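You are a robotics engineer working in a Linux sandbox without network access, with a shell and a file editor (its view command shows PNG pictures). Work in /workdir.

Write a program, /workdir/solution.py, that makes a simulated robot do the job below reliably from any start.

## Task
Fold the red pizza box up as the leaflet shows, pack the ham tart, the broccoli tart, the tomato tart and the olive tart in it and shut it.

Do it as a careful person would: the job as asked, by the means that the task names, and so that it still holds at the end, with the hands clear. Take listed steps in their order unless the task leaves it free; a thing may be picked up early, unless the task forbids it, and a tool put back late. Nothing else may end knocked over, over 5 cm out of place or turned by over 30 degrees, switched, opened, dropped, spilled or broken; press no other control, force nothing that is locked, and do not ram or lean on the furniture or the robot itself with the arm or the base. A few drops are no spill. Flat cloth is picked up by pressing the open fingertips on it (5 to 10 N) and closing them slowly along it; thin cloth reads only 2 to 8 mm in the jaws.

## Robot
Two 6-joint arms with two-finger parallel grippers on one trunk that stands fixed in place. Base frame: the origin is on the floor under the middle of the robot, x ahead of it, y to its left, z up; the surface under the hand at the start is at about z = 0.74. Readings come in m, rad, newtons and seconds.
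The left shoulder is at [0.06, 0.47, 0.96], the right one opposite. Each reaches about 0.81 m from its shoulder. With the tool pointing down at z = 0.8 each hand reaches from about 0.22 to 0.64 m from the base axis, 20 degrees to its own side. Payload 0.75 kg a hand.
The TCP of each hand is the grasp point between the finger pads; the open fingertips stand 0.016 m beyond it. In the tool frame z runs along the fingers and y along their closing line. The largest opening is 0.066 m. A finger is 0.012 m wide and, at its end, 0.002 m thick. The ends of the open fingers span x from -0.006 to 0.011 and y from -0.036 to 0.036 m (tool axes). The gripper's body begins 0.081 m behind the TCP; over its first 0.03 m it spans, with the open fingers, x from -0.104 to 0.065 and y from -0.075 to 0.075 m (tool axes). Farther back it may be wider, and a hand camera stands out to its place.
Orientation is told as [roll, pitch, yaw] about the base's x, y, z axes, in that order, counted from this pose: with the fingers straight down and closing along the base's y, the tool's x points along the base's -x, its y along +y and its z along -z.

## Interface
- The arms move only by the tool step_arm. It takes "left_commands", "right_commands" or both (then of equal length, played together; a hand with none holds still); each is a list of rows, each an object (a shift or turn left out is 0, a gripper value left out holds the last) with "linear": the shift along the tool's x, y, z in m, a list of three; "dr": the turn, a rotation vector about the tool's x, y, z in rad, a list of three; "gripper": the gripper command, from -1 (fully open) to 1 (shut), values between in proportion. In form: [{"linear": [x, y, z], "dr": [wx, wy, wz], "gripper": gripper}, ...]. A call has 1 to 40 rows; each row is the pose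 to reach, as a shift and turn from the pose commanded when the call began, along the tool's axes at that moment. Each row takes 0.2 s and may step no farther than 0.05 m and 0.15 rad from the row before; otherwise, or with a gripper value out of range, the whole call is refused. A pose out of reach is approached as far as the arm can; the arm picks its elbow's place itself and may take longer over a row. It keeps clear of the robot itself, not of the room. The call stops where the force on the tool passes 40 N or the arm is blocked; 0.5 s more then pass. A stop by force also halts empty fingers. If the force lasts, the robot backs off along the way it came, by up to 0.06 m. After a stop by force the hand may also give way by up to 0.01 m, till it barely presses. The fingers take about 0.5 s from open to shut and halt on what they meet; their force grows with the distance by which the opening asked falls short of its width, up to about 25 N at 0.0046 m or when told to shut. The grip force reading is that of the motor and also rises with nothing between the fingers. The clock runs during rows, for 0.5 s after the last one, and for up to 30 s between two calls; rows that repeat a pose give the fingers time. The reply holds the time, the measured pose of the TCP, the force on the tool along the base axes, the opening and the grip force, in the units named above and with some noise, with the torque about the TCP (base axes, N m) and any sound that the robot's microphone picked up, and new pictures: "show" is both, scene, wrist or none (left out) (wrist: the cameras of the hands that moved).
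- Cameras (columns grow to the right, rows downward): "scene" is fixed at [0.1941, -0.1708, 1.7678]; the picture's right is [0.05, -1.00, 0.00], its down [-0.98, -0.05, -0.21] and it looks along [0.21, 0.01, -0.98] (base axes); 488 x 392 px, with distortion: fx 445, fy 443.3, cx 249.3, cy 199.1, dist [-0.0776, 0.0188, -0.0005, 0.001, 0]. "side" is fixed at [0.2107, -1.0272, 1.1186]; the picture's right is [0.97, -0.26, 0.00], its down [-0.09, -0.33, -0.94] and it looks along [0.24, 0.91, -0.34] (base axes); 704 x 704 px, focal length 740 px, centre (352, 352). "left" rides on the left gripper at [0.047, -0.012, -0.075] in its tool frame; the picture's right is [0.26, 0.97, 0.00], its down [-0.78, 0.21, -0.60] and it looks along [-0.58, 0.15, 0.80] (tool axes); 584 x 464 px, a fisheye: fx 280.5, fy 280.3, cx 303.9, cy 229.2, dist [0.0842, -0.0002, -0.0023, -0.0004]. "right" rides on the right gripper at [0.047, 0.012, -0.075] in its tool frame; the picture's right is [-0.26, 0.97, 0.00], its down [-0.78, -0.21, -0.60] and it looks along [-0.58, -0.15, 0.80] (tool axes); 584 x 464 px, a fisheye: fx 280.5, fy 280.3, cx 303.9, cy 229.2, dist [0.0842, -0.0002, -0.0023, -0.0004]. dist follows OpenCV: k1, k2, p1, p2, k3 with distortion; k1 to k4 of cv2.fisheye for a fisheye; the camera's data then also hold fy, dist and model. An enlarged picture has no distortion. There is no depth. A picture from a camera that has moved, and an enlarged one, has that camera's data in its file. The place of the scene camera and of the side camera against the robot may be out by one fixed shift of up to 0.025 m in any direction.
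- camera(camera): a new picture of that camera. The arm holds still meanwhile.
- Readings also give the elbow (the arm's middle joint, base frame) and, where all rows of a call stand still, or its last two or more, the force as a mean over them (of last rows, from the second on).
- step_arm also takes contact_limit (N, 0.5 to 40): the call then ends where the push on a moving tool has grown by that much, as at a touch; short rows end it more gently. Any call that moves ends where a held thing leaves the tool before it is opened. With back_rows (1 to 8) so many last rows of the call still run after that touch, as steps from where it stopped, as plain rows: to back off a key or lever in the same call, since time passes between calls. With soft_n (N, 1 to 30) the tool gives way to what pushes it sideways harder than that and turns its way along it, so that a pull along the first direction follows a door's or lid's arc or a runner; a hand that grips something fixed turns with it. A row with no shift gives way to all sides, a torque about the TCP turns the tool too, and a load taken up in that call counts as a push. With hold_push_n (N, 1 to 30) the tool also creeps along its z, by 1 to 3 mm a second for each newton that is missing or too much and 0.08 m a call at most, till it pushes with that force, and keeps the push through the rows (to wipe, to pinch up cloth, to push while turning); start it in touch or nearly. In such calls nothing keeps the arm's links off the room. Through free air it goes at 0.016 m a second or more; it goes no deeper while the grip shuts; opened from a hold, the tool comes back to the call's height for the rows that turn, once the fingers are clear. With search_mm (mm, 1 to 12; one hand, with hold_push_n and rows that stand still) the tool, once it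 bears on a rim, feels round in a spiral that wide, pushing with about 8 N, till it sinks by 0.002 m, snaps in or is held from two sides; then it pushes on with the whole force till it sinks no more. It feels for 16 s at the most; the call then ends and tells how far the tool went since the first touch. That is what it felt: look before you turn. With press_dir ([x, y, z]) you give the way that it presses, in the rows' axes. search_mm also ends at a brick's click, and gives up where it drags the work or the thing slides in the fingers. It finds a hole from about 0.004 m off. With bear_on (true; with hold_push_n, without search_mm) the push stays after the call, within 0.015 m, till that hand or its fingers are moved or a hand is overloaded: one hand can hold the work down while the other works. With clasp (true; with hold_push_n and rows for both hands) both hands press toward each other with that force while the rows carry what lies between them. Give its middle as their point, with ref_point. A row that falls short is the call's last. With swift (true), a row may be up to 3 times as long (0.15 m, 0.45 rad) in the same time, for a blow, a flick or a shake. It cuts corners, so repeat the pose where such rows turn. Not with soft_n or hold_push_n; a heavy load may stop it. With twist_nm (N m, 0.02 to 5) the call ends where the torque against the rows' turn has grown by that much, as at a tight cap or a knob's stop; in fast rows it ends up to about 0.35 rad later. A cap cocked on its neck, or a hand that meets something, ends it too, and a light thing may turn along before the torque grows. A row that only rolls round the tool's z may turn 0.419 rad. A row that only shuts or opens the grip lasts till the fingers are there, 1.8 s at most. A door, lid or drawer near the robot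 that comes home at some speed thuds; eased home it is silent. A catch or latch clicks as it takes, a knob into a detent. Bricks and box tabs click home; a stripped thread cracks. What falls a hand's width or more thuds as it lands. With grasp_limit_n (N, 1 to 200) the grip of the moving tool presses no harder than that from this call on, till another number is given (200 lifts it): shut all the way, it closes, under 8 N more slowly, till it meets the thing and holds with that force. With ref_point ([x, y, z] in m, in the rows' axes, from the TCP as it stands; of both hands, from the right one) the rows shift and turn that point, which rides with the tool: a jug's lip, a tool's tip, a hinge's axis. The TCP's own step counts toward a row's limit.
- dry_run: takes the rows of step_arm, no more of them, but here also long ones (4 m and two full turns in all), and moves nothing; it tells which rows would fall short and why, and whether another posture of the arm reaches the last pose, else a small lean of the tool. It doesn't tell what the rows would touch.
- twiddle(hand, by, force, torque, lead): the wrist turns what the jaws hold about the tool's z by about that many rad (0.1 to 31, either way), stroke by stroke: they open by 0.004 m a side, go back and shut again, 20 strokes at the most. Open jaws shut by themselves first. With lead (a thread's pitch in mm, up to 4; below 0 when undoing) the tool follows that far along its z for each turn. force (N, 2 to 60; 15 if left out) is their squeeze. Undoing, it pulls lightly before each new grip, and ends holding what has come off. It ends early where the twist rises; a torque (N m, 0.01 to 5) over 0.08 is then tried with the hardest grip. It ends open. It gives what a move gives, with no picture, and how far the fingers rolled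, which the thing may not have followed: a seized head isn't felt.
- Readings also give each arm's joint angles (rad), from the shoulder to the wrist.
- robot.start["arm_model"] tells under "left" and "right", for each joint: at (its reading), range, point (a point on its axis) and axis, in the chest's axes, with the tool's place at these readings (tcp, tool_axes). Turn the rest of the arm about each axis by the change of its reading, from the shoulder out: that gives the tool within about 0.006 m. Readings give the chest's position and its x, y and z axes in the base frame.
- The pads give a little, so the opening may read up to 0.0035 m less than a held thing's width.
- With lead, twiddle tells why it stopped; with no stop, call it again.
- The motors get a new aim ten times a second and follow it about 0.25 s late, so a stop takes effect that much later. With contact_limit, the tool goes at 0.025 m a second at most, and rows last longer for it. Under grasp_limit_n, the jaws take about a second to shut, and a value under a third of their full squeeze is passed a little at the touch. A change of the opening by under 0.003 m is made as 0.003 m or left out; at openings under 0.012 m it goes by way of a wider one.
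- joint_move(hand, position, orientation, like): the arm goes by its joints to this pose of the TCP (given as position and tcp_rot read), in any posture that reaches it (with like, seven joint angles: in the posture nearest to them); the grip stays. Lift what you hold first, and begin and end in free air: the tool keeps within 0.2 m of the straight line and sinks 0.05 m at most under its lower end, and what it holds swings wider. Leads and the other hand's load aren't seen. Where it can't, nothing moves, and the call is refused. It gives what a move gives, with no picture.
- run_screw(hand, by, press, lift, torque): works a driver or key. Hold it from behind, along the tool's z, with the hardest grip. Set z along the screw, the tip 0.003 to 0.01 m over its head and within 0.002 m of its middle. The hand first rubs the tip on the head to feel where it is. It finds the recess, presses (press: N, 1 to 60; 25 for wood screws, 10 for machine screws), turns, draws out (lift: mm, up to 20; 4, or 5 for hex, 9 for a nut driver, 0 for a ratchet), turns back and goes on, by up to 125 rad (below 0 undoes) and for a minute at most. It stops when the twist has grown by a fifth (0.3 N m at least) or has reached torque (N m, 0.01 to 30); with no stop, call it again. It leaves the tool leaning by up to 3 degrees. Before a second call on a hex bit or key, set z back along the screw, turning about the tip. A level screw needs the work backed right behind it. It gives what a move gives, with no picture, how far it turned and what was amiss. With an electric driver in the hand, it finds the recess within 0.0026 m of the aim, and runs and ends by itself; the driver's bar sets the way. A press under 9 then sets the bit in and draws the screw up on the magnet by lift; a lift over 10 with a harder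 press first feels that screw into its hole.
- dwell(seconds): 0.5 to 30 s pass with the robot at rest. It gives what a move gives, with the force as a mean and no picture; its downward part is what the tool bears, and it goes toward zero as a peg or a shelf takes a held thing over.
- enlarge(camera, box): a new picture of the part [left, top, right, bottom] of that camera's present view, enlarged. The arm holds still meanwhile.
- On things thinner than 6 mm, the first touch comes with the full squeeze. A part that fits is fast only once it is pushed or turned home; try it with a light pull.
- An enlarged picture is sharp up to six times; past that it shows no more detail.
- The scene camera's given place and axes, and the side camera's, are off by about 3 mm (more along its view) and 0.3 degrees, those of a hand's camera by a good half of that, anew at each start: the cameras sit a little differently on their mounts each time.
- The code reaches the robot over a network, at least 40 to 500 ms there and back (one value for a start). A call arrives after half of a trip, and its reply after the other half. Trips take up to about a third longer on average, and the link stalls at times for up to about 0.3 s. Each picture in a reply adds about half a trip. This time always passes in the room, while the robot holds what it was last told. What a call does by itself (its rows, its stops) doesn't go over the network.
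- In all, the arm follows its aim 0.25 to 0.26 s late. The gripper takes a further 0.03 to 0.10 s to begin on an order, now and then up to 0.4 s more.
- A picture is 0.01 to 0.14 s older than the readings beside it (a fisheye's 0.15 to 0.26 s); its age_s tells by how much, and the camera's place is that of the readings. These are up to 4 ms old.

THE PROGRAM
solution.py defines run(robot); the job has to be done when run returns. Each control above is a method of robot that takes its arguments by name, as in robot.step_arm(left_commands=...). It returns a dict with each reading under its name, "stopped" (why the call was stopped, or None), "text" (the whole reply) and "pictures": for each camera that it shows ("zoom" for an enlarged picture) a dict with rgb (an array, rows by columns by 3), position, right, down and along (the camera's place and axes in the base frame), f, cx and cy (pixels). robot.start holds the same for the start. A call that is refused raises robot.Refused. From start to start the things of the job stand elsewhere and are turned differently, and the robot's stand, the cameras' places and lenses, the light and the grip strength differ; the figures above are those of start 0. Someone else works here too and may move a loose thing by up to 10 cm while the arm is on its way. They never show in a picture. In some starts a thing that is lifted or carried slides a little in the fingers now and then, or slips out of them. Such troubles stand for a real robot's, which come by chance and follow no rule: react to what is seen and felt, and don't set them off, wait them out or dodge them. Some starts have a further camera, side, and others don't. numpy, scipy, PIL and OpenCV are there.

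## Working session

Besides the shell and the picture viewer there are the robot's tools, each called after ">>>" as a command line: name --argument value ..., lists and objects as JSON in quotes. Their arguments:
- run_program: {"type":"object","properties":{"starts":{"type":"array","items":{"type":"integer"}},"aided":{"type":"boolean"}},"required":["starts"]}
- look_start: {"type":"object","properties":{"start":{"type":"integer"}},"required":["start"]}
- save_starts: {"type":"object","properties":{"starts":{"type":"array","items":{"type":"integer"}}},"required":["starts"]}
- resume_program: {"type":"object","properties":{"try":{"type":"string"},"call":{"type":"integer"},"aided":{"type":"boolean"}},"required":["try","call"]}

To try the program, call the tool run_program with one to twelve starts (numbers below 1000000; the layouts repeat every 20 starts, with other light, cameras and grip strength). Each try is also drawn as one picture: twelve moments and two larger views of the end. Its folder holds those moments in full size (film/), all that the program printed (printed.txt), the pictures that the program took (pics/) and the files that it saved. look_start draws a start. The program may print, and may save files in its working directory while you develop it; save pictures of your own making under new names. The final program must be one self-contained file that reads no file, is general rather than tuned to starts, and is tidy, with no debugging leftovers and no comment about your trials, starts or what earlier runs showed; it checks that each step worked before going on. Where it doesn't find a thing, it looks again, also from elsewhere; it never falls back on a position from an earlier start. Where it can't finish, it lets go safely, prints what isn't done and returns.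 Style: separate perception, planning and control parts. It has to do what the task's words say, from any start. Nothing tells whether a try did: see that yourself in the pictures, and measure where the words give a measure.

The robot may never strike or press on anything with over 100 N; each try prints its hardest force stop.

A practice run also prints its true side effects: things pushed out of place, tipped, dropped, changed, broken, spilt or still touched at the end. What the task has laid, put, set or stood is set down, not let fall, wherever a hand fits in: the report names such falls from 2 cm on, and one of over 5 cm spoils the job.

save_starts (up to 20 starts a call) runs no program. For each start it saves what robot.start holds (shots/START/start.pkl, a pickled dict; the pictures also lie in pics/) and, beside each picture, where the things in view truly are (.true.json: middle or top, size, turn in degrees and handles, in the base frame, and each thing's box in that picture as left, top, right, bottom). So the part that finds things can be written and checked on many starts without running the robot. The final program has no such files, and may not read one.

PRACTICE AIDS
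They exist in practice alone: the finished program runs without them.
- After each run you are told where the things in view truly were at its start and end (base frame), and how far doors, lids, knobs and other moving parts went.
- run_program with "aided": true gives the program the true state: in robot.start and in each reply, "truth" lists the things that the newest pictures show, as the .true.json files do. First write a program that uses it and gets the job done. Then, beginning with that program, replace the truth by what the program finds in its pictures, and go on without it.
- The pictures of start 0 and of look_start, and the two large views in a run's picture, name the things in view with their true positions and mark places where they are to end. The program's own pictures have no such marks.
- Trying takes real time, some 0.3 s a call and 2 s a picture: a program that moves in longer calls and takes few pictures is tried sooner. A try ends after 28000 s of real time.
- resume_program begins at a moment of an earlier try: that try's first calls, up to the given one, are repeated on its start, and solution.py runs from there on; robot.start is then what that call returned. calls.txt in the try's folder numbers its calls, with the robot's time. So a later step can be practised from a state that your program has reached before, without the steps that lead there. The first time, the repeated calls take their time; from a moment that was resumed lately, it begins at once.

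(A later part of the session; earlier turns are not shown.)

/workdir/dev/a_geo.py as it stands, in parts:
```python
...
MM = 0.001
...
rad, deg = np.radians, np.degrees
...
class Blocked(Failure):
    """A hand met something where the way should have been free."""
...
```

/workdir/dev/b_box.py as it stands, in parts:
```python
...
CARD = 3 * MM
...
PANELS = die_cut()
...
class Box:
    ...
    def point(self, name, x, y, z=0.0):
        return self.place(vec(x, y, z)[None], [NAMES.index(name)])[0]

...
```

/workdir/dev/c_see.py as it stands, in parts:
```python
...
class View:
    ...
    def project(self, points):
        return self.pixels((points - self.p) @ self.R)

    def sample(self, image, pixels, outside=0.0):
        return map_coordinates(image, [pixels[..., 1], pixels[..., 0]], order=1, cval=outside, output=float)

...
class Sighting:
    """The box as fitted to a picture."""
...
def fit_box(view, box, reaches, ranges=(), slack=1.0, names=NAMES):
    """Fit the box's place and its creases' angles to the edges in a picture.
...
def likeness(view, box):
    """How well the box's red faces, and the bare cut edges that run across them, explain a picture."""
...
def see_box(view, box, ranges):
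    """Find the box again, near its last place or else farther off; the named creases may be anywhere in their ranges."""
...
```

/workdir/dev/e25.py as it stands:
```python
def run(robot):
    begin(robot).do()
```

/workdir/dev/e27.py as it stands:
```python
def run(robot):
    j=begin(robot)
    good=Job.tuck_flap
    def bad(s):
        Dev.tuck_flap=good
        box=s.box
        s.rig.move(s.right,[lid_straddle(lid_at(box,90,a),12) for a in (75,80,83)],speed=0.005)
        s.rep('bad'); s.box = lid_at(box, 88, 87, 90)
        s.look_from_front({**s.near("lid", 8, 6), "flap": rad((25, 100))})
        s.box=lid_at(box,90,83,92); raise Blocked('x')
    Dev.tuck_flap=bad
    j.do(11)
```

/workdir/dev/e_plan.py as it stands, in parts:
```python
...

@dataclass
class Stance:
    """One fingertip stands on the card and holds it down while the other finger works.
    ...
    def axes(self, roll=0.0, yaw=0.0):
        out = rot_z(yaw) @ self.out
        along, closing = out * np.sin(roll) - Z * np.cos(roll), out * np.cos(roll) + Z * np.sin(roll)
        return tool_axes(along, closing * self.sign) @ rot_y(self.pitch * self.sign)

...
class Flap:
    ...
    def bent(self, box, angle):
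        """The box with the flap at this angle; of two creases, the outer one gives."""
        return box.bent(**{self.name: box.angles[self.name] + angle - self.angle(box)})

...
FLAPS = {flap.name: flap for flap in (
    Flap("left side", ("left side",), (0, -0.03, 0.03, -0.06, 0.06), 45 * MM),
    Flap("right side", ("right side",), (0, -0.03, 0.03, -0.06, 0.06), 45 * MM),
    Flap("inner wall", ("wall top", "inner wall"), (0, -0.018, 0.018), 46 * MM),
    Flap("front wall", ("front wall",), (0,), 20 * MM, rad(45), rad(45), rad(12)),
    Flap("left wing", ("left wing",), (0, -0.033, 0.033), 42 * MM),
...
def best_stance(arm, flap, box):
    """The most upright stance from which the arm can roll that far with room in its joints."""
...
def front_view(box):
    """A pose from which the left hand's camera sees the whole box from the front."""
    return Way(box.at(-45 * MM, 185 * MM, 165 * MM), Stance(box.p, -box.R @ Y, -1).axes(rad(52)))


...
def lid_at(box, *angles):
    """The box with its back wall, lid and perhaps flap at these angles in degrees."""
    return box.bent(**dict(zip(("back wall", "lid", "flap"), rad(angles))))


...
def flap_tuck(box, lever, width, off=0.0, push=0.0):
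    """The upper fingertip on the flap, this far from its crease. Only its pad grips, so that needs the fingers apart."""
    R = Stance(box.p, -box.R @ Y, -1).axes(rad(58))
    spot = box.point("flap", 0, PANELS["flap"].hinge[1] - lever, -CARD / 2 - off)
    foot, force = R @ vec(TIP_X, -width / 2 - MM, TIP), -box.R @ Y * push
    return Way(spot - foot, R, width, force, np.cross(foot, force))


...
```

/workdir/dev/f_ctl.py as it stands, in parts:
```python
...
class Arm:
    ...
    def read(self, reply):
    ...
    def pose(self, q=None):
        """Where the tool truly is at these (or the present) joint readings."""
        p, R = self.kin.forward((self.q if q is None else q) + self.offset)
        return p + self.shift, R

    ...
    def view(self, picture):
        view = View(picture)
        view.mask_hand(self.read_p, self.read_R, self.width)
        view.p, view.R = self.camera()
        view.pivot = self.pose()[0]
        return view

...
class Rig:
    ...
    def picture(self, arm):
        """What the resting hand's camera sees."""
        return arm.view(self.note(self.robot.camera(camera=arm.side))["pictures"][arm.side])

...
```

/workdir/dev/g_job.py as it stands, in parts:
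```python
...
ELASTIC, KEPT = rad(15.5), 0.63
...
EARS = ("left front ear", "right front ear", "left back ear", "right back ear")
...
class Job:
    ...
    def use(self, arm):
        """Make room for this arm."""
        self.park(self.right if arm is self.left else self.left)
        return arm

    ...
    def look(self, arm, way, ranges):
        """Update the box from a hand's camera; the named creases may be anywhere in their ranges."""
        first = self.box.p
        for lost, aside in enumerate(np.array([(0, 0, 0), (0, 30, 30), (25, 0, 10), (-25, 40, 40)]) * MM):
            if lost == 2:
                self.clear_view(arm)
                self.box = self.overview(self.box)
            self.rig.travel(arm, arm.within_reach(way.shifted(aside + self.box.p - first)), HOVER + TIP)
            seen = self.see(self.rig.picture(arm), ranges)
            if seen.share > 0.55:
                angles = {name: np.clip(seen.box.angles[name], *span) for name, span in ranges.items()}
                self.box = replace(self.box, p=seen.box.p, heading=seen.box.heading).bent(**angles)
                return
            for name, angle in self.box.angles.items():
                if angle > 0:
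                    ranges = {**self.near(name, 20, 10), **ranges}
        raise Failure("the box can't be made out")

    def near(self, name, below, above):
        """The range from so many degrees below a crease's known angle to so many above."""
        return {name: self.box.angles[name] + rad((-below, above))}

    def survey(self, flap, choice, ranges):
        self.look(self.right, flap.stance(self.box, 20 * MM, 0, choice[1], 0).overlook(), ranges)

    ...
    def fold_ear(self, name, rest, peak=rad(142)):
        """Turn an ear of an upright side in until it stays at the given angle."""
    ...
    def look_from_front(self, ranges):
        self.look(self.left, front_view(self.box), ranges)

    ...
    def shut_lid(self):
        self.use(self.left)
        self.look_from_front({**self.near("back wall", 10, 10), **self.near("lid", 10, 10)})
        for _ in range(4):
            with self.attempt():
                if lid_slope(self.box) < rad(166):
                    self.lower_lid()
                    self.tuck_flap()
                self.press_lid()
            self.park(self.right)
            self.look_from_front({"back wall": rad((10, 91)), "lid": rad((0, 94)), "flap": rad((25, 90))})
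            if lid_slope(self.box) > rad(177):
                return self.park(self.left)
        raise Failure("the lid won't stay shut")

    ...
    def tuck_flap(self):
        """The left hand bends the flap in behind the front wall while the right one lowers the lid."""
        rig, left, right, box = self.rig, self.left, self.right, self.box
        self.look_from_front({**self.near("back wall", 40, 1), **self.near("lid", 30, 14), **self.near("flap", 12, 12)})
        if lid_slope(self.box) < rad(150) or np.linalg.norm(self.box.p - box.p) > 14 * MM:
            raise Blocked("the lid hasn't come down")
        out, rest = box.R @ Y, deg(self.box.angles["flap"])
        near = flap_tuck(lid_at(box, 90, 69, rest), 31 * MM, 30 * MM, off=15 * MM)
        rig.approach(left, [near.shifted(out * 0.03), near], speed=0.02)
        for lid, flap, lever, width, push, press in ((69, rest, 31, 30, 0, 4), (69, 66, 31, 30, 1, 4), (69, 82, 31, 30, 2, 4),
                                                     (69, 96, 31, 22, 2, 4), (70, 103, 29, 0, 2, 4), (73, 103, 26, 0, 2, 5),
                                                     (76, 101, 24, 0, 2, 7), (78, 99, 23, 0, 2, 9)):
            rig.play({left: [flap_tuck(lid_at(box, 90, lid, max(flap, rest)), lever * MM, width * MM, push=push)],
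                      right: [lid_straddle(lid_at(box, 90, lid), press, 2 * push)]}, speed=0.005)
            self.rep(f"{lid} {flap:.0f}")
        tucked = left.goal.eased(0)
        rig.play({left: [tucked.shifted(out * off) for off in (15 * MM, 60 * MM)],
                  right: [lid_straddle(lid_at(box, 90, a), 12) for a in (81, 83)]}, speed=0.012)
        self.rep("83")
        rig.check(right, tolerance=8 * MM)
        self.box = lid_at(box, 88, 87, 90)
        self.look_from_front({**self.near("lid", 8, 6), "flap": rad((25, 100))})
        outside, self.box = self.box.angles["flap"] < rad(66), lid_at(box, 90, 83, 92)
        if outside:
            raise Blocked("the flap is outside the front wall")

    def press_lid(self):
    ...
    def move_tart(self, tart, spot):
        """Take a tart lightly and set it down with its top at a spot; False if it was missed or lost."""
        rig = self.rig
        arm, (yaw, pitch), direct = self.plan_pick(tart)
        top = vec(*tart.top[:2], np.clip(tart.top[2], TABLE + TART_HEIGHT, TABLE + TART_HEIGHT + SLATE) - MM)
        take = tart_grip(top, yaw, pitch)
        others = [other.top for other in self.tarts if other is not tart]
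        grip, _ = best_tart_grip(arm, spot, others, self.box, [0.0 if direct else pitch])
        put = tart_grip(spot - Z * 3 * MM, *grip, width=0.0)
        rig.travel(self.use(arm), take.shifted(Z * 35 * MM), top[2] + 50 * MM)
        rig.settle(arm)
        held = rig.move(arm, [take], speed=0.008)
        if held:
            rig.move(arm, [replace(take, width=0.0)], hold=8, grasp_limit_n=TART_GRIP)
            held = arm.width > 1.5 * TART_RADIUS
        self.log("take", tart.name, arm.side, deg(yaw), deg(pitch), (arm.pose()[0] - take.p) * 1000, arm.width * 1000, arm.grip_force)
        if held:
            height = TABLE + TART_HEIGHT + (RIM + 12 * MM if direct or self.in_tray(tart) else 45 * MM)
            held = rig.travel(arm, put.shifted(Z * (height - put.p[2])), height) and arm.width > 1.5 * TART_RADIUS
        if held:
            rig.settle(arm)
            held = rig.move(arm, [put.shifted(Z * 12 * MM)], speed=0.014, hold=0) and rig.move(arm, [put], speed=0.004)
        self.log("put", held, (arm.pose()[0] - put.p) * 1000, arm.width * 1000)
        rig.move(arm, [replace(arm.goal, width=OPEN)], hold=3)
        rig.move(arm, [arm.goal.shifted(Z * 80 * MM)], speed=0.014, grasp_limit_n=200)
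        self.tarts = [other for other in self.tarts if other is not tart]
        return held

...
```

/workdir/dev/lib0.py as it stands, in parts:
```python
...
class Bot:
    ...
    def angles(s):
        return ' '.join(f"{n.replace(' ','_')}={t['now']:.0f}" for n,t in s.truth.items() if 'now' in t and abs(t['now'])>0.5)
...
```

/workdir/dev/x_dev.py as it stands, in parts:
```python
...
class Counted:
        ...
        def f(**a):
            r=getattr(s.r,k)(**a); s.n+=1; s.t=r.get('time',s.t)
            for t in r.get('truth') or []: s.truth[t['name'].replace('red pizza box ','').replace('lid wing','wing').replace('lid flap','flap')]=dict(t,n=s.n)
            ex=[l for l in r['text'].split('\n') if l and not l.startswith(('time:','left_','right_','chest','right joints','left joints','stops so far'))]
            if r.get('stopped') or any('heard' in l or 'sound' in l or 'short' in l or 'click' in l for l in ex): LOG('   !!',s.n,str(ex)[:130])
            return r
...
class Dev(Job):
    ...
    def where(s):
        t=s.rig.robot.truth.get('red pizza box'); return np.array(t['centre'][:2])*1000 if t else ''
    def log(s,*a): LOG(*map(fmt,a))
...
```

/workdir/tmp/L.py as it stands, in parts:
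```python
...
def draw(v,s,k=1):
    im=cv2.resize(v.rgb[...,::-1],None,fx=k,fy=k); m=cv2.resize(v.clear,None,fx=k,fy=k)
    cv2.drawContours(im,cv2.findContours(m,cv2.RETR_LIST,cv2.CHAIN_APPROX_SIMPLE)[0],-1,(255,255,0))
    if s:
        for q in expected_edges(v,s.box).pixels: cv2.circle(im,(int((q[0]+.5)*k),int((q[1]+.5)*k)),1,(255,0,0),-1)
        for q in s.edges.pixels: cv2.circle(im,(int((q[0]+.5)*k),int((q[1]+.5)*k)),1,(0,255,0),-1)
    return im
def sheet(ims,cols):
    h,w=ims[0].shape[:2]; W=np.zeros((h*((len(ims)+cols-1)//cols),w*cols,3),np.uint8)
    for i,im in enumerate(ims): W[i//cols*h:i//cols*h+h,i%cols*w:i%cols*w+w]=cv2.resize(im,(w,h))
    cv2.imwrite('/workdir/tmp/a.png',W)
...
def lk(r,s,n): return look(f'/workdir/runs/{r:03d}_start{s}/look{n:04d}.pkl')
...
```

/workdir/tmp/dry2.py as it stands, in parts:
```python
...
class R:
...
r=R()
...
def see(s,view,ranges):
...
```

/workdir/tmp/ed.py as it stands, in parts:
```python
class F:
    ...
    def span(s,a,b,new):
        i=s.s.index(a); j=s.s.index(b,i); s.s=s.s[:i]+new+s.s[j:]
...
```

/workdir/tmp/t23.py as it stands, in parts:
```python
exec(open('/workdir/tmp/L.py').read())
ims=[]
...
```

>>> resume_program --try "063_start5" --call 770 --aided true

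```text
start 5: the program ran to its end; ended at 1860 s after 70 calls; force stops 0; side effects: none; picture: runs/066_start5/film.png
truly, at the start (base frame, m): red pizza box middle [0.37, -0.272, 0.741], turned 172.0 degrees; ham tart middle [0.397, 0.124, 0.759], turned 90.0 degrees; red pizza box inside top [0.37, -0.273, 0.743], turned 172.0 degrees; broccoli tart middle [0.397, 0.036, 0.759], turned 160.0 degrees; tomato tart middle [0.537, 0.181, 0.756], turned -107.0 degrees; olive tart middle [0.485, 0.036, 0.759], turned -60.0 degrees; red pizza box left side middle [0.482, -0.288, 0.741], turned to 0.0 degrees (shut 90.0, open 0.0); red pizza box front wall middle [0.388, -0.155, 0.741], turned to -0.0 degrees (shut 90.0, open 0.0); red pizza box left front ear middle [0.499, -0.172, 0.741], turned to -0.0 degrees (shut 90.0, open 0.0); red pizza box wall top middle [0.392, -0.125, 0.741], turned to -0.0 degrees (shut 90.0, open 0.0); serving slate middle [0.441, 0.08, 0.744], turned -90.0 degrees; red pizza box inner wall middle [0.396, -0.096, 0.741], turned to -0.0 degrees (shut 90.0, open 0.0); red pizza box right side middle [0.258, -0.255, 0.741], turned to 0.0 degrees (shut 90.0, open 0.0); red pizza box back wall middle [0.353, -0.389, 0.741], turned to -0.0 degrees (shut 90.0, open 0.0); red pizza box right front ear middle [0.276, -0.139, 0.741], turned to -0.0 degrees (shut 90.0, open 0.0); red pizza box left back ear middle [0.465, -0.405, 0.741], turned to 0.0 degrees (shut 90.0, open 0.0)
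truly, at the end (base frame, m): red pizza box inside top [0.389, -0.217, 0.743], turned 178.0 degrees; red pizza box lid middle [0.388, -0.222, 0.791], turned to 94.4 degrees (shut 90.0, open 0.0); red pizza box right back ear middle [0.329, -0.302, 0.768], turned to 89.5 degrees (shut 90.0, open 0.0); red pizza box back wall middle [0.386, -0.308, 0.768], turned to 87.7 degrees (shut 90.0, open 0.0); red pizza box right lid wing middle [0.306, -0.217, 0.77], turned to 89.2 degrees (shut 90.0, open 0.0); red pizza box right side middle [0.302, -0.212, 0.768], turned to 89.7 degrees (shut 90.0, open 0.0); red pizza box wall top middle [0.391, -0.127, 0.795], turned to 79.3 degrees (shut 90.0, open 0.0); red pizza box left lid wing middle [0.47, -0.222, 0.77], turned to 91.9 degrees (shut 90.0, open 0.0); red pizza box left side middle [0.475, -0.218, 0.768], turned to 89.7 degrees (shut 90.0, open 0.0); red pizza box right front ear middle [0.334, -0.125, 0.768], turned to 89.6 degrees (shut 90.0, open 0.0); red pizza box inner wall middle [0.391, -0.13, 0.77], turned to 99.9 degrees (shut 90.0, open 0.0); red pizza box lid flap middle [0.391, -0.135, 0.766], turned to 85.3 degrees (shut 90.0, open 0.0); red pizza box front wall middle [0.392, -0.123, 0.768], turned to 89.6 degrees (shut 90.0, open 0.0); small salt pot middle [0.48, 0.41, 0.766], turned 90.0 degrees; serving slate middle [0.441, 0.08, 0.744], turned -90.0 degrees; brunch quiche middle [0.415, 0.485, 0.751], turned 110.0 degrees
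truly, parts that move: red pizza box left side turns from 90 (shut) to 0 (open) degrees: 0 at the start, 0 to 89.7 on the way, 89.7 at the end; red pizza box front wall turns from 90 (shut) to 0 (open) degrees: -0 at the start, -0 to 89.9 on the way, 89.6 at the end; red pizza box left front ear turns from 90 (shut) to 0 (open) degrees: -0 at the start, -0 to -0 on the way, -0 at the end; red pizza box wall top turns from 90 (shut) to 0 (open) degrees: -0 at the start, -0 to 79.5 on the way, 79.3 at the end; red pizza box inner wall turns from 90 (shut) to 0 (open) degrees: -0 at the start, -0 to 99.9 on the way, 99.9 at the end; red pizza box right side turns from 90 (shut) to 0 (open) degrees: 0 at the start, 0 to 89.7 on the way, 89.7 at the end; red pizza box back wall turns from 90 (shut) to 0 (open) degrees: -0 at the start, -0 to 90.5 on the way, 87.7 at the end; red pizza box right front ear turns from 90 (shut) to 0 (open) degrees: -0 at the start, -0 to 89.6 on the way, 89.6 at the end
```

```bash
cd /workdir && ./lg 066 5 bad
```

```text
bad T90+86+37 [388. -216.] R [-2.5 -1.9 -3.2] L [-1.4 -0.9 -6.2]
s793 n124 0.77 [387. -213.] z-0.6 h-0.4 [-1. 3.] lid:89 flap:89!37
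BLOCKED x
s800 n279 0.87 [387. -212.] z-0.4 h-0.5 [-1. 2.] bw:61? lid:31!53 flap:66!45
fork T55+53+? [388. -214.] R [-0.8 0.1 0.7] L [-0.7 0.7 -3.4]
fork T69+53+? [388. -214.] R [-0.1 -0.2 -0.1] L [-0.7 0.7 -3.4]
fork T81+54+45 [388. -214.] R [0.1 -0.6 0.3] L [-0.7 0.7 -3.4]
fork T87+65+46 [388. -214.] R [-1.5 0.2 -2.7] L [-0.7 0.7 -3.5]
69 T86+74+46 [388. -214.] R [0.5 0.6 0.2] L [-0.9 -1.3 -5.7]
s818 n139 0.81 [386. -210.] z0.6 h-1.3 [-2. 4.] bw:89 lid:71 flap:48
69 54 T87+73+48 [388. -214.] R [0.5 0.8 0.3] L [-0.1 1.9 -1.2]
69 66 T87+73+62 [388. -212.] R [0.6 1. 0.5] L [0.5 0.9 -0.9]
69 82 T87+73+78 [388. -212.] R [0.6 1. 0.6] L [0.4 1.5 -0.5]
69 96 T86+79+82 [389. -212.] R [1.2 1.1 1.2] L [4.5 2.6 0.3]
70 103 T86+79+82 [389. -213.] R [0.8 -0.1 0.9] L [9.9 4.7 1.7]
73 103 T86+79+94 [389. -215.] R [0.4 -1.2 -0.6] L [4. 2.3 -4.3]
76 101 T87+82+96 [389. -215.] R [0.2 -0.8 -1.3] L [2.6 0.3 -2.9]
78 99 T87+84+94 [389. -215.] R [-0.7 -0.8 -1.6] L [1.5 0.1 -2.8]
83 T87+89+90 [388. -215.] R [-1.3 -1.2 -2.2] L [-1. -1.7 -6.9]
s833 n127 0.85 [386. -212.] z0.5 h-1.8 [-2. 3.] lid:88 flap:91
93 T88+94+85 [388. -215.] R [-1.4 -2. 0.4] L [1.5 -0.4 -6.2]
s839 n129 0.91 [386. -211.] z0.6 h-1.8 [-3. 4.] bw:90? lid:92 flap:88
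## 11 shut the lid call 840 t 1860
```

```bash
cd /workdir && cat tmp/L.py && cat > tmp/t25.py <<'E'
exec(open('/workdir/tmp/L.py').read())
ims=[]
for n in (793,833):
    v,pr,rg,fit,T=lk(66,5,n)
    ims.append(cv2.resize(cv2.cvtColor(v.rgb,cv2.COLOR_RGB2BGR)[0:290,170:460],None,fx=2,fy=2))
    for a in (37,60,90): print(n,a,likeness(v,replace(fit,angles=pr.angles).bent(flap=rad(a),lid=rad(88))))
v,pr,rg,fit,T=lk(66,5,800)
seen=see_box(v,pr,rg); print(likeness(v,seen.box))
ims.append(cv2.resize(draw(v,seen)[0:290,30:320],None,fx=2,fy=2))
t=fit.bent(**{'back wall':rad(52)}); print(likeness(v,t)); s2=fit_box(v,t,(3,2),{}); print(s2.share, likeness(v,s2.box),{k:deg(s2.box.angles[k]).round() for k in rg})
ims.append(cv2.resize(draw(v,Sighting(t,s2.edges,0,{}))[0:290,30:320],None,fx=2,fy=2))
sheet(ims,2)
E
python3 tmp/t25.py
```

```text
import glob,json,pickle,sys,time
exec(''.join(open(f).read() for f in sorted(glob.glob('/workdir/dev/[a-w]_*.py'))))
np.set_printoptions(precision=1, suppress=True, linewidth=160)
def load(p):
    d=json.load(open(p+'.json')); d['rgb']=cv2.imread(p+'.png')[...,::-1].copy(); return d
def draw(v,s,k=1):
    im=cv2.resize(v.rgb[...,::-1],None,fx=k,fy=k); m=cv2.resize(v.clear,None,fx=k,fy=k)
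    cv2.drawContours(im,cv2.findContours(m,cv2.RETR_LIST,cv2.CHAIN_APPROX_SIMPLE)[0],-1,(255,255,0))
    if s:
        for q in expected_edges(v,s.box).pixels: cv2.circle(im,(int((q[0]+.5)*k),int((q[1]+.5)*k)),1,(255,0,0),-1)
        for q in s.edges.pixels: cv2.circle(im,(int((q[0]+.5)*k),int((q[1]+.5)*k)),1,(0,255,0),-1)
    return im
def sheet(ims,cols):
    h,w=ims[0].shape[:2]; W=np.zeros((h*((len(ims)+cols-1)//cols),w*cols,3),np.uint8)
    for i,im in enumerate(ims): W[i//cols*h:i//cols*h+h,i%cols*w:i%cols*w+w]=cv2.resize(im,(w,h))
    cv2.imwrite('/workdir/tmp/a.png',W)
def truths(s):
    T={}
    for f in glob.glob(f'/workdir/shots/{s}/pics/*.true.json'):
        for t in json.load(open(f))['things']: T[t['name']]=t
    return T
def look(f):
    p,R,piv,clear,pr,ranges,fit,T,(c,png)=pickle.load(open(f,'rb'))
    v=View(dict(c,rgb=cv2.imdecode(png,1))); v.p,v.R,v.pivot=p,R,piv; v.clear=np.unpackbits(clear)[:v.clear.size].reshape(v.clear.shape)
    return v,Box(*pr),ranges,Box(*fit),T
def lk(r,s,n): return look(f'/workdir/runs/{r:03d}_start{s}/look{n:04d}.pkl')
def short(n): return ''.join(w[0] for w in n.split()) if ' ' in n else n
793 37 12400.992705517208
793 60 12416.828653901961
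793 90 12420.205264604376
833 37 12068.439353859054
833 60 12137.494552107333
833 90 12145.173514955204
31348.971747866017
31128.7818210443
0.7755102040816326 31013.064317344022 {'back wall': np.float64(52.0), 'lid': np.float64(52.0), 'flap': np.float64(45.0)}
```

View /workdir/tmp/a.png

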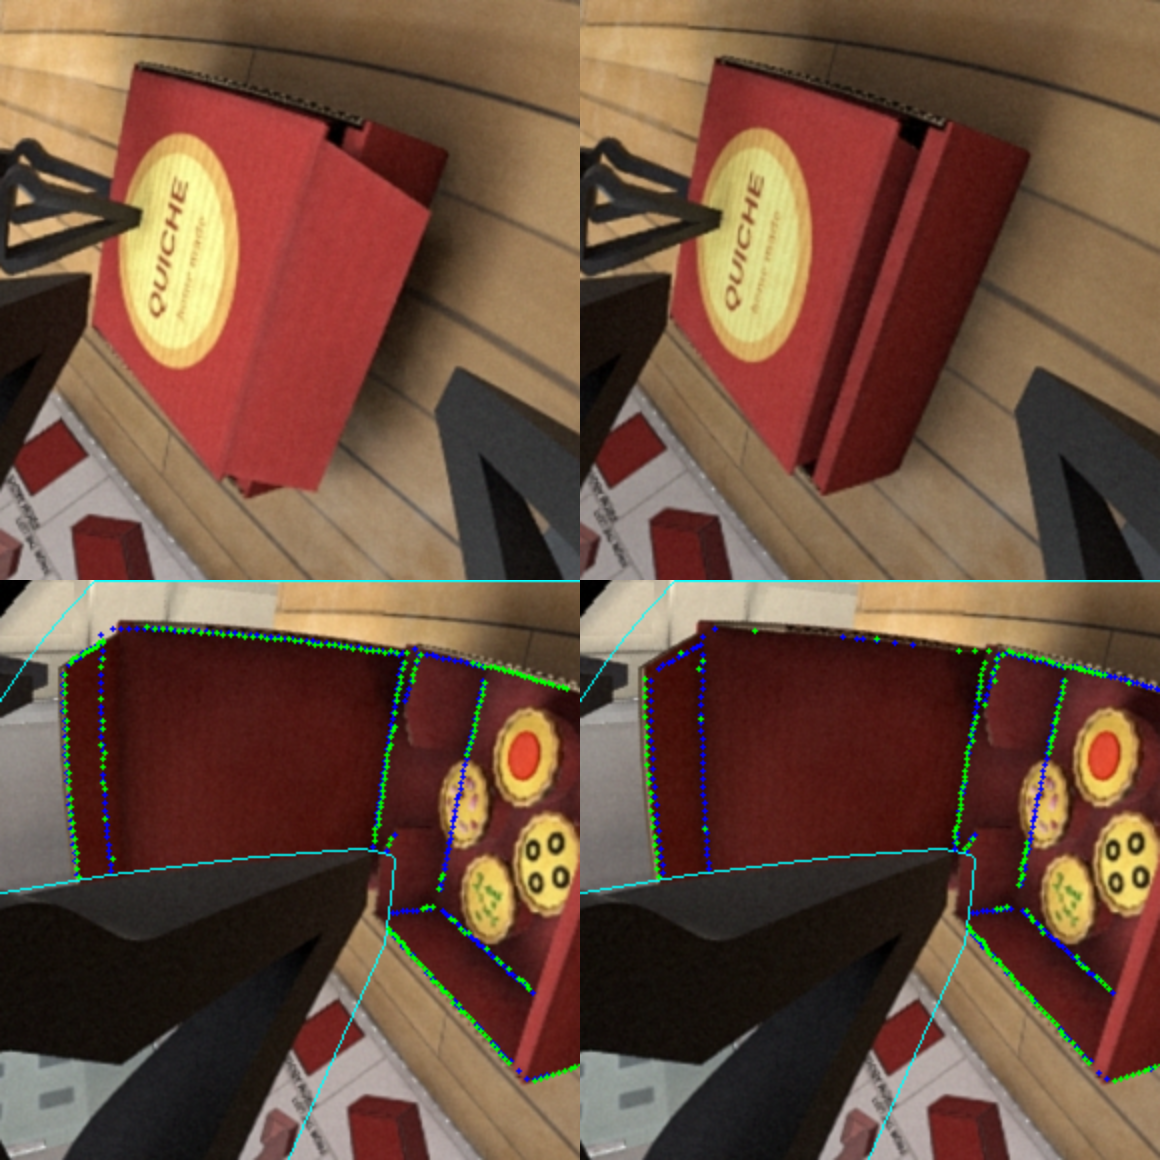

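```bash
cd /workdir && python3 - <<'E'
exec(open('tmp/ed.py').read())
with F('c_see.py') as f:
    f.r('''@dataclass
class Shot:''','''def rim_contrast(view, box):
    """How much the shading changes across the top of the front wall: hardly, where the lid's flap covers it."""
    x, y = np.meshgrid(np.arange(-40, 41, 4), np.arange(-8, 12))
    flat = np.stack([x, y, np.zeros_like(x)], axis=-1) * MM
    top = box.point("wall top", *PANELS["inner wall"].hinge[:2], -CARD / 2)
    return np.ptp(view.sample(view.log[..., 0], view.project(top + flat @ box.R.T)).mean(1))


@dataclass
class Shot:''')
with F('e_plan.py') as f:
    f.r("axes(rad(58))","axes(rad(70))")
with F('g_job.py') as f:
    f.span('''        self.box = lid_at(box, 88, 87, 90)
''','''            raise Blocked("the flap is outside''','''        self.box = lid_at(box, 88, 87, 90)
        contrast = rim_contrast(self.look_from_front(self.near("lid", 8, 6)), self.box)
        self.box = lid_at(box, 90, 83, 92)
        self.log("rim", contrast * 100)
        if contrast < 0.2:
''')
    f.r('''        self.look(self.left, front_view(self.box), ranges)''','''        return self.look(self.left, front_view(self.box), ranges)''')
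    f.r('''            seen = self.see(self.rig.picture(arm), ranges)
''','''            view = self.rig.picture(arm)
            seen = self.see(view, ranges)
''')
    f.r('''heading=seen.box.heading).bent(**angles)
                return
''','''heading=seen.box.heading).bent(**angles)
                return view
''')
    f.r('''"""Update the box from a hand's camera; the named''','''"""Update the box from a hand's picture and return that; the named''')
    f.r('''            self.look_from_front({"back wall": rad((10, 91)), "lid": rad((0, 94)), "flap": rad((25, 90))})''',
'''            sprung = KEPT * (self.box.angles["lid"] - ELASTIC)
            self.look_from_front({"back wall": rad((10, 91)), "lid": (sprung, rad(94)), "flap": rad((30, 90))})''')
    f.r('''**self.near("lid", 30, 14), **self.near("flap", 12, 12)})''','''**self.near("lid", 30, 14), "flap": rad((34, 68))})''')
    f.r('''self.log("put", held, (arm.pose()[0] - put.p) * 1000, arm.width * 1000)''','''self.log("put", held, deg(grip[0]), (arm.pose()[0] - put.p) * 1000, arm.width * 1000, self.where())''')
E
cat tmp/ed.py; grep -n -A8 'lid_at(box, 88, 87' dev/g_job.py
sed -i 's/        s.look_from_front({\*\*s.near.*/        s.log("rim",100*rim_contrast(s.look_from_front(s.near("lid", 8, 6)), s.box))/' dev/e27.py
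./mk e27.py runs/063_start5/ck_770.pkl;  timeout 500 python3 tmp/dry2.py 5 2>&1 | tail -8
```

```text
class F:
    def __init__(s,p): s.p='/workdir/dev/'+p; s.s=open(s.p).read()
    def r(s,a,b):
        assert s.s.count(a)==1,(s.s.count(a),a); s.s=s.s.replace(a,b)
    def span(s,a,b,new):
        i=s.s.index(a); j=s.s.index(b,i); s.s=s.s[:i]+new+s.s[j:]
    def __enter__(s): return s
    def __exit__(s,e,*_):
        if e is None: open(s.p,'w').write(s.s)
499:        self.box = lid_at(box, 88, 87, 90)
500-        contrast = rim_contrast(self.look_from_front(self.near("lid", 8, 6)), self.box)
501-        self.box = lid_at(box, 90, 83, 92)
502-        self.log("rim", contrast * 100)
503-        if contrast < 0.2:
504-            raise Blocked("the flap is outside the front wall")
505-
506-    def press_lid(self):
507-        """Press the lid home, and keep it there until its creases have set."""
Traceback (most recent call last):
  File "/workdir/tmp/dry2.py", line 63, in <module>
    G['run'](r); print(sys.argv[1:],M,gaps[0],gaps[3:6])
                                      ~~~~^^^
IndexError: list index out of range
```

```bash
cd /workdir && python3 - <<'E'
exec(open('tmp/ed.py').read())
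with F('g_job.py') as f:
    f.r('''        contrast = rim_contrast(self.look_from_front(self.near("lid", 8, 6)), self.box)
''','''        view = self.look_from_front(self.near("lid", 8, 6))
        contrast = rim_contrast(view, self.box)
''')
E
cat tmp/dry2.py | cut -c1-220 | sed -n '1,12p;28,63p'
```

```text
# smoke test: a robot that goes exactly where it is told
import sys,os,runpy,pickle,numpy as np
from scipy.spatial.transform import Rotation as Ro
os.makedirs('/workdir/tmp/dry',exist_ok=True); os.chdir('/workdir/tmp/dry')
import types; sys.modules['sol']=types.ModuleType('sol'); G={'__name__':'sol'}; exec(open('/workdir/solution.py').read(),G); st=pickle.load(open(f'/workdir/shots/{sys.argv[1] if len(sys.argv)>1 else 0}/start.pkl','rb'))
D=G['TOOL_DOWN']
class R:
    Refused=RuntimeError
    def __init__(s): s.start=s.r=dict(st,stopped=None,text='')
    def get(s,h): return np.array(s.r[h+'_position']),Ro.from_euler('xyz',s.r[h+'_tcp_rot']).as_matrix()@D
    def set(s,h,p,M): s.r=dict(s.r,**{h+'_position':list(p),h+'_tcp_rot':list(Ro.from_matrix(M@D).as_euler('xyz'))})
    def step_arm(s,**a):
    if set(ranges)=={'front wall','inner wall'}: goal={'front wall':52}
    if len(ranges)==3 and 'wall top' in ranges: goal={'front wall':52,'wall top':5,'inner wall':39} if s.box.angles['front wall']<1.2 else dict.fromkeys(ranges,90)
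    if s.box.angles['lid']>1: goal={}
    keep=s.box
    for n in ranges:
        if 'ear' in n and len(ranges)==2: s.box=s.box.bent(**{n:min(s.box.angles[n]+rad(42),rad(81))})
        elif n in goal: s.box=s.box.bent(**{n:rad(goal[n]) if 'wall top' in ranges else min(s.box.angles[n]+rad(36),rad(goal[n]))})
    b,s.box=s.box,keep; return types.SimpleNamespace(box=b,share=1)
G['Rig'].check=lambda *a,**k:None; D_.see=see; D_.calibrate_arm=lambda *a:True; D_.pack_tart=lambda *a:None; D_.where=lambda s:''
if os.path.exists('log.txt'): os.remove('log.txt')
import glob,json,inspect
T={}
for f in glob.glob(f'/workdir/shots/{sys.argv[1] if len(sys.argv)>1 else 0}/pics/*.true.json'):
    for t in json.load(open(f))['things']: T[t['name']]=t
M={}; aim=G['Arm'].aim
def aim2(s,way):
    m=s.margin([way])
    if m<.05:
        f=sys._getframe(); k=''
        while f:
            if isinstance(f.f_locals.get('self'),G['Job']) and f.f_code.co_name not in('look','survey','stand'): k=f.f_code.co_name; break
            f=f.f_back
        if len(sys.argv)>2: print(k,f.f_lineno,getattr(f.f_locals.get("flap"),"name",""),s.joints(way).round(2).tolist(),way.p.round(3).tolist())
        k=s.side[0]+':'+k; M[k]=min(M.get(k,9),round(float(m),2))
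    return aim(s,way)
G['Arm'].aim=aim2
sp=G['slide_path']; gaps=[]
def sp2(*a):
    P=sp(*a); g=9
    for b in P:
        pts=b.place(G['EDGE_POINTS'],G['EDGE_PANELS'])[:,:2]
        for n,t in T.items():
            if n.endswith('tart'): g=min(g,np.linalg.norm(pts-t['centre'][:2],axis=1).min()-.027)
    gaps.append((int(P[-1].p[1]*1000),int(g*1000))); return P
G['slide_path']=sp2
G['run'](r); print(sys.argv[1:],M,gaps[0],gaps[3:6])
```

```bash
cd /workdir && ./mk e25.py && timeout 500 python3 tmp/dry2.py 5 2>&1 | tail -3; ./mk e27.py runs/063_start5/ck_770.pkl
```

```text
['5'] {'l:let_go': 0.04} (-268, 66) [(-268, 74), (-240, 97), (-240, 97)]
```

>>> resume_program --try "063_start5" --call 770 --aided true

```text
start 5: the program ran to its end; ended at 1898 s after 94 calls; force stops 1, the hardest at 50 N; side effects: none; picture: runs/067_start5/film.png
truly, at the start (base frame, m): red pizza box middle [0.37, -0.272, 0.741], turned 172.0 degrees; ham tart middle [0.397, 0.124, 0.759], turned 90.0 degrees; red pizza box inside top [0.37, -0.273, 0.743], turned 172.0 degrees; broccoli tart middle [0.397, 0.036, 0.759], turned 160.0 degrees; tomato tart middle [0.537, 0.181, 0.756], turned -107.0 degrees; olive tart middle [0.485, 0.036, 0.759], turned -60.0 degrees; red pizza box left side middle [0.482, -0.288, 0.741], turned to 0.0 degrees (shut 90.0, open 0.0); red pizza box front wall middle [0.388, -0.155, 0.741], turned to -0.0 degrees (shut 90.0, open 0.0); red pizza box left front ear middle [0.499, -0.172, 0.741], turned to -0.0 degrees (shut 90.0, open 0.0); red pizza box wall top middle [0.392, -0.125, 0.741], turned to -0.0 degrees (shut 90.0, open 0.0); serving slate middle [0.441, 0.08, 0.744], turned -90.0 degrees; red pizza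 box inner wall middle [0.396, -0.096, 0.741], turned to -0.0 degrees (shut 90.0, open 0.0); red pizza box right side middle [0.258, -0.255, 0.741], turned to 0.0 degrees (shut 90.0, open 0.0); red pizza box back wall middle [0.353, -0.389, 0.741], turned to -0.0 degrees (shut 90.0, open 0.0); red pizza box right front ear middle [0.276, -0.139, 0.741], turned to -0.0 degrees (shut 90.0, open 0.0); red pizza box left back ear middle [0.465, -0.405, 0.741], turned to 0.0 degrees (shut 90.0, open 0.0)
truly, at the end (base frame, m): red pizza box middle [0.388, -0.201, 0.741], turned 179.0 degrees; red pizza box inside top [0.388, -0.203, 0.743], turned 179.0 degrees; red pizza box lid middle [0.388, -0.208, 0.791], turned to 94.4 degrees (shut 90.0, open 0.0); red pizza box right back ear middle [0.329, -0.289, 0.768], turned to 89.6 degrees (shut 90.0, open 0.0); red pizza box back wall middle [0.386, -0.294, 0.768], turned to 87.7 degrees (shut 90.0, open 0.0); red pizza box right lid wing middle [0.305, -0.204, 0.77], turned to 89.1 degrees (shut 90.0, open 0.0); red pizza box right side middle [0.301, -0.2, 0.768], turned to 89.7 degrees (shut 90.0, open 0.0); red pizza box wall top middle [0.389, -0.113, 0.795], turned to 79.2 degrees (shut 90.0, open 0.0); red pizza box left lid wing middle [0.469, -0.207, 0.77], turned to 91.7 degrees (shut 90.0, open 0.0); red pizza box left side middle [0.474, -0.202, 0.768], turned to 89.7 degrees (shut 90.0, open 0.0); red pizza box right front ear middle [0.332, -0.112, 0.768], turned to 89.6 degrees (shut 90.0, open 0.0); red pizza box inner wall middle [0.389, -0.116, 0.77], turned to 99.9 degrees (shut 90.0, open 0.0); red pizza box lid flap middle [0.389, -0.121, 0.766], turned to 85.4 degrees (shut 90.0, open 0.0); red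 pizza box front wall middle [0.389, -0.109, 0.768], turned to 89.6 degrees (shut 90.0, open 0.0); small salt pot middle [0.48, 0.41, 0.766], turned 90.0 degrees; serving slate middle [0.441, 0.08, 0.744], turned -90.0 degrees
truly, parts that move: red pizza box left side turns from 90 (shut) to 0 (open) degrees: 0 at the start, 0 to 89.7 on the way, 89.7 at the end; red pizza box front wall turns from 90 (shut) to 0 (open) degrees: -0 at the start, -0 to 90.3 on the way, 89.6 at the end; red pizza box left front ear turns from 90 (shut) to 0 (open) degrees: -0 at the start, -0 to -0 on the way, -0 at the end; red pizza box wall top turns from 90 (shut) to 0 (open) degrees: -0 at the start, -0 to 79.5 on the way, 79.2 at the end; red pizza box inner wall turns from 90 (shut) to 0 (open) degrees: -0 at the start, -0 to 99.9 on the way, 99.9 at the end; red pizza box right side turns from 90 (shut) to 0 (open) degrees: 0 at the start, 0 to 89.7 on the way, 89.7 at the end; red pizza box back wall turns from 90 (shut) to 0 (open) degrees: -0 at the start, -0 to 90.5 on the way, 87.7 at the end; red pizza box right front ear turns from 90 (shut) to 0 (open) degrees: -0 at the start, -0 to 89.8 on the way, 89.6 at the end
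```

```bash
cd /workdir && ./lg 067 5 bad
```

```text
bad T90+86+39 [388. -216.] R [-2.2 -1.7 -3.3] L [-0.8 -0.6 -6.]
s795 n121 0.76 [387. -213.] z-0.4 h-0.5 [-1. 3.] lid:89 flap:90!38
rim 2.5
BLOCKED x
s802 n272 0.87 [387. -212.] z-0.5 h-0.6 [-1. 2.] bw:39? lid:52 flap:44
fork T?+52+45 [388. -214.] R [-0.2 0.4 -0.6] L [-0.6 1.1 -3.2]
fork T?+52+45 [388. -214.] R [0.6 -1.1 0.8] L [-0.6 1.1 -3.2]
fork T60+61+45 [388. -214.] R [1.4 -0.8 3.] L [-0.5 1.2 -3.2]
 !! 814 ['stopped in row 4 (right hand): 50 N 
fork T61+60+45 [389. -211.] R [0. 0. 0.] L [0. 0. 0.]
BLOCKED the left hand is off its path
s823 n307 0.91 [386. -199.] z-0.2 h-0.3 [-2. 3.] bw:54? lid:51 flap:43
fork T61+52+? [388. -202.] R [0.3 1.1 -0.8] L [-1.7 1.7 -2.9]
fork T75+52+? [388. -202.] R [0.7 0. -0.7] L [-1.7 1.7 -2.9]
fork T87+52+46 [388. -202.] R [0.6 -0.3 -0.3] L [-1.7 1.7 -2.9]
fork T88+64+46 [388. -202.] R [-1.8 -0.2 -2.5] L [-1.7 1.7 -2.9]
69 T87+74+46 [388. -201.] R [-0.6 -0. 0.1] L [-0.4 -1.5 -1.7]
s843 n150 0.81 [386. -198.] z0.4 h-0.7 [-2. 3.] bw:89 lid:71 flap:46
69 46 T87+74+46 [388. -201.] R [-0.5 -0. 0.3] L [0.1 -0.1 -0.2]
69 66 T86+74+59 [388. -201.] R [-0.1 0.1 0.4] L [0. -0.5 0.8]
69 82 T86+74+78 [388. -200.] R [-0.2 0.2 0.4] L [0.6 -0.5 1.7]
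69 96 T86+78+86 [388. -200.] R [-0.2 0.2 0.4] L [2.5 0.6 2.5]
70 103 T86+75+98 [388. -200.] R [-0.1 -0.1 0.5] L [1.4 2.3 -2.8]
73 103 T86+77+100 [388. -200.] R [-0. -0. 0.4] L [2.5 0.6 0.5]
76 101 T86+81+102 [388. -200.] R [-0.1 0.7 -0.2] L [2.1 -0.3 1.2]
78 99 T87+82+100 [388. -200.] R [-0.3 0.9 -0.3] L [1. -0.1 0.7]
83 T87+88+91 [388. -201.] R [-1.1 -0.4 -1.] L [-0.7 -0.9 -1.5]
s857 n135 0.89 [385. -197.] z0.5 h-0.8 [-3. 4.] lid:87
rim 85.2
93 T88+94+85 [388. -201.] R [-1.7 -1.3 0.5] L [1.2 -0.3 0.3]
s863 n149 0.84 [385. -198.] z0.5 h-0.9 [-3. 3.] bw:88? lid:92 flap:88
## 11 shut the lid call 864 t 1898
```

```bash
cd /workdir && python3 - <<'E'
exec(open('tmp/ed.py').read())
with F('e_plan.py') as f:
    f.r("if back > 40 and lid > 25:","if lid > 25:")
with F('g_job.py') as f:
    f.r("if contrast < 0.2:","if contrast < 0.13:")
    f.r('''            sprung = KEPT * (self.box.angles["lid"] - ELASTIC)
            self.look_from_front({"back wall": rad((10, 91)), "lid": (sprung, rad(94)), "flap": rad((30, 90))})''',
'''            sprung = {name: (KEPT * (self.box.angles[name] - ELASTIC), rad(93)) for name in ("back wall", "lid")}
            self.look_from_front({**sprung, "flap": rad((30, 90))})''')
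    f.r('''        self.survey(FLAPS["flap"], best_stance(self.right, FLAPS["flap"], self.box)[0], self.near("flap", 8, 8))
        for _ in range(3):
''','''        for rest in rad((78, 82, 84)):
            self.use(self.right)
            for name in EARS[2:]:
                self.fold_ear(name, rest)
            self.survey(FLAPS["flap"], best_stance(self.right, FLAPS["flap"], self.box)[0], self.near("flap", 8, 8))
''')
E
./mk e25.py && timeout 500 python3 tmp/dry2.py 5 2>&1 | tail -3; tail -3 tmp/dry/log.txt; mkdir -p old/c11 && cp dev/[a-x]_*.py old/c11/
```

```text
['5'] {'l:let_go': 0.04} (-268, 66) [(-268, 74), (-240, 97), (-240, 97)]
rim 62.6
93 T?+?+?  R [-1.7 -2.9 -4.7] L [ 1.7 -2.2 26.2]
## 11 shut the lid call 492 t 849
```

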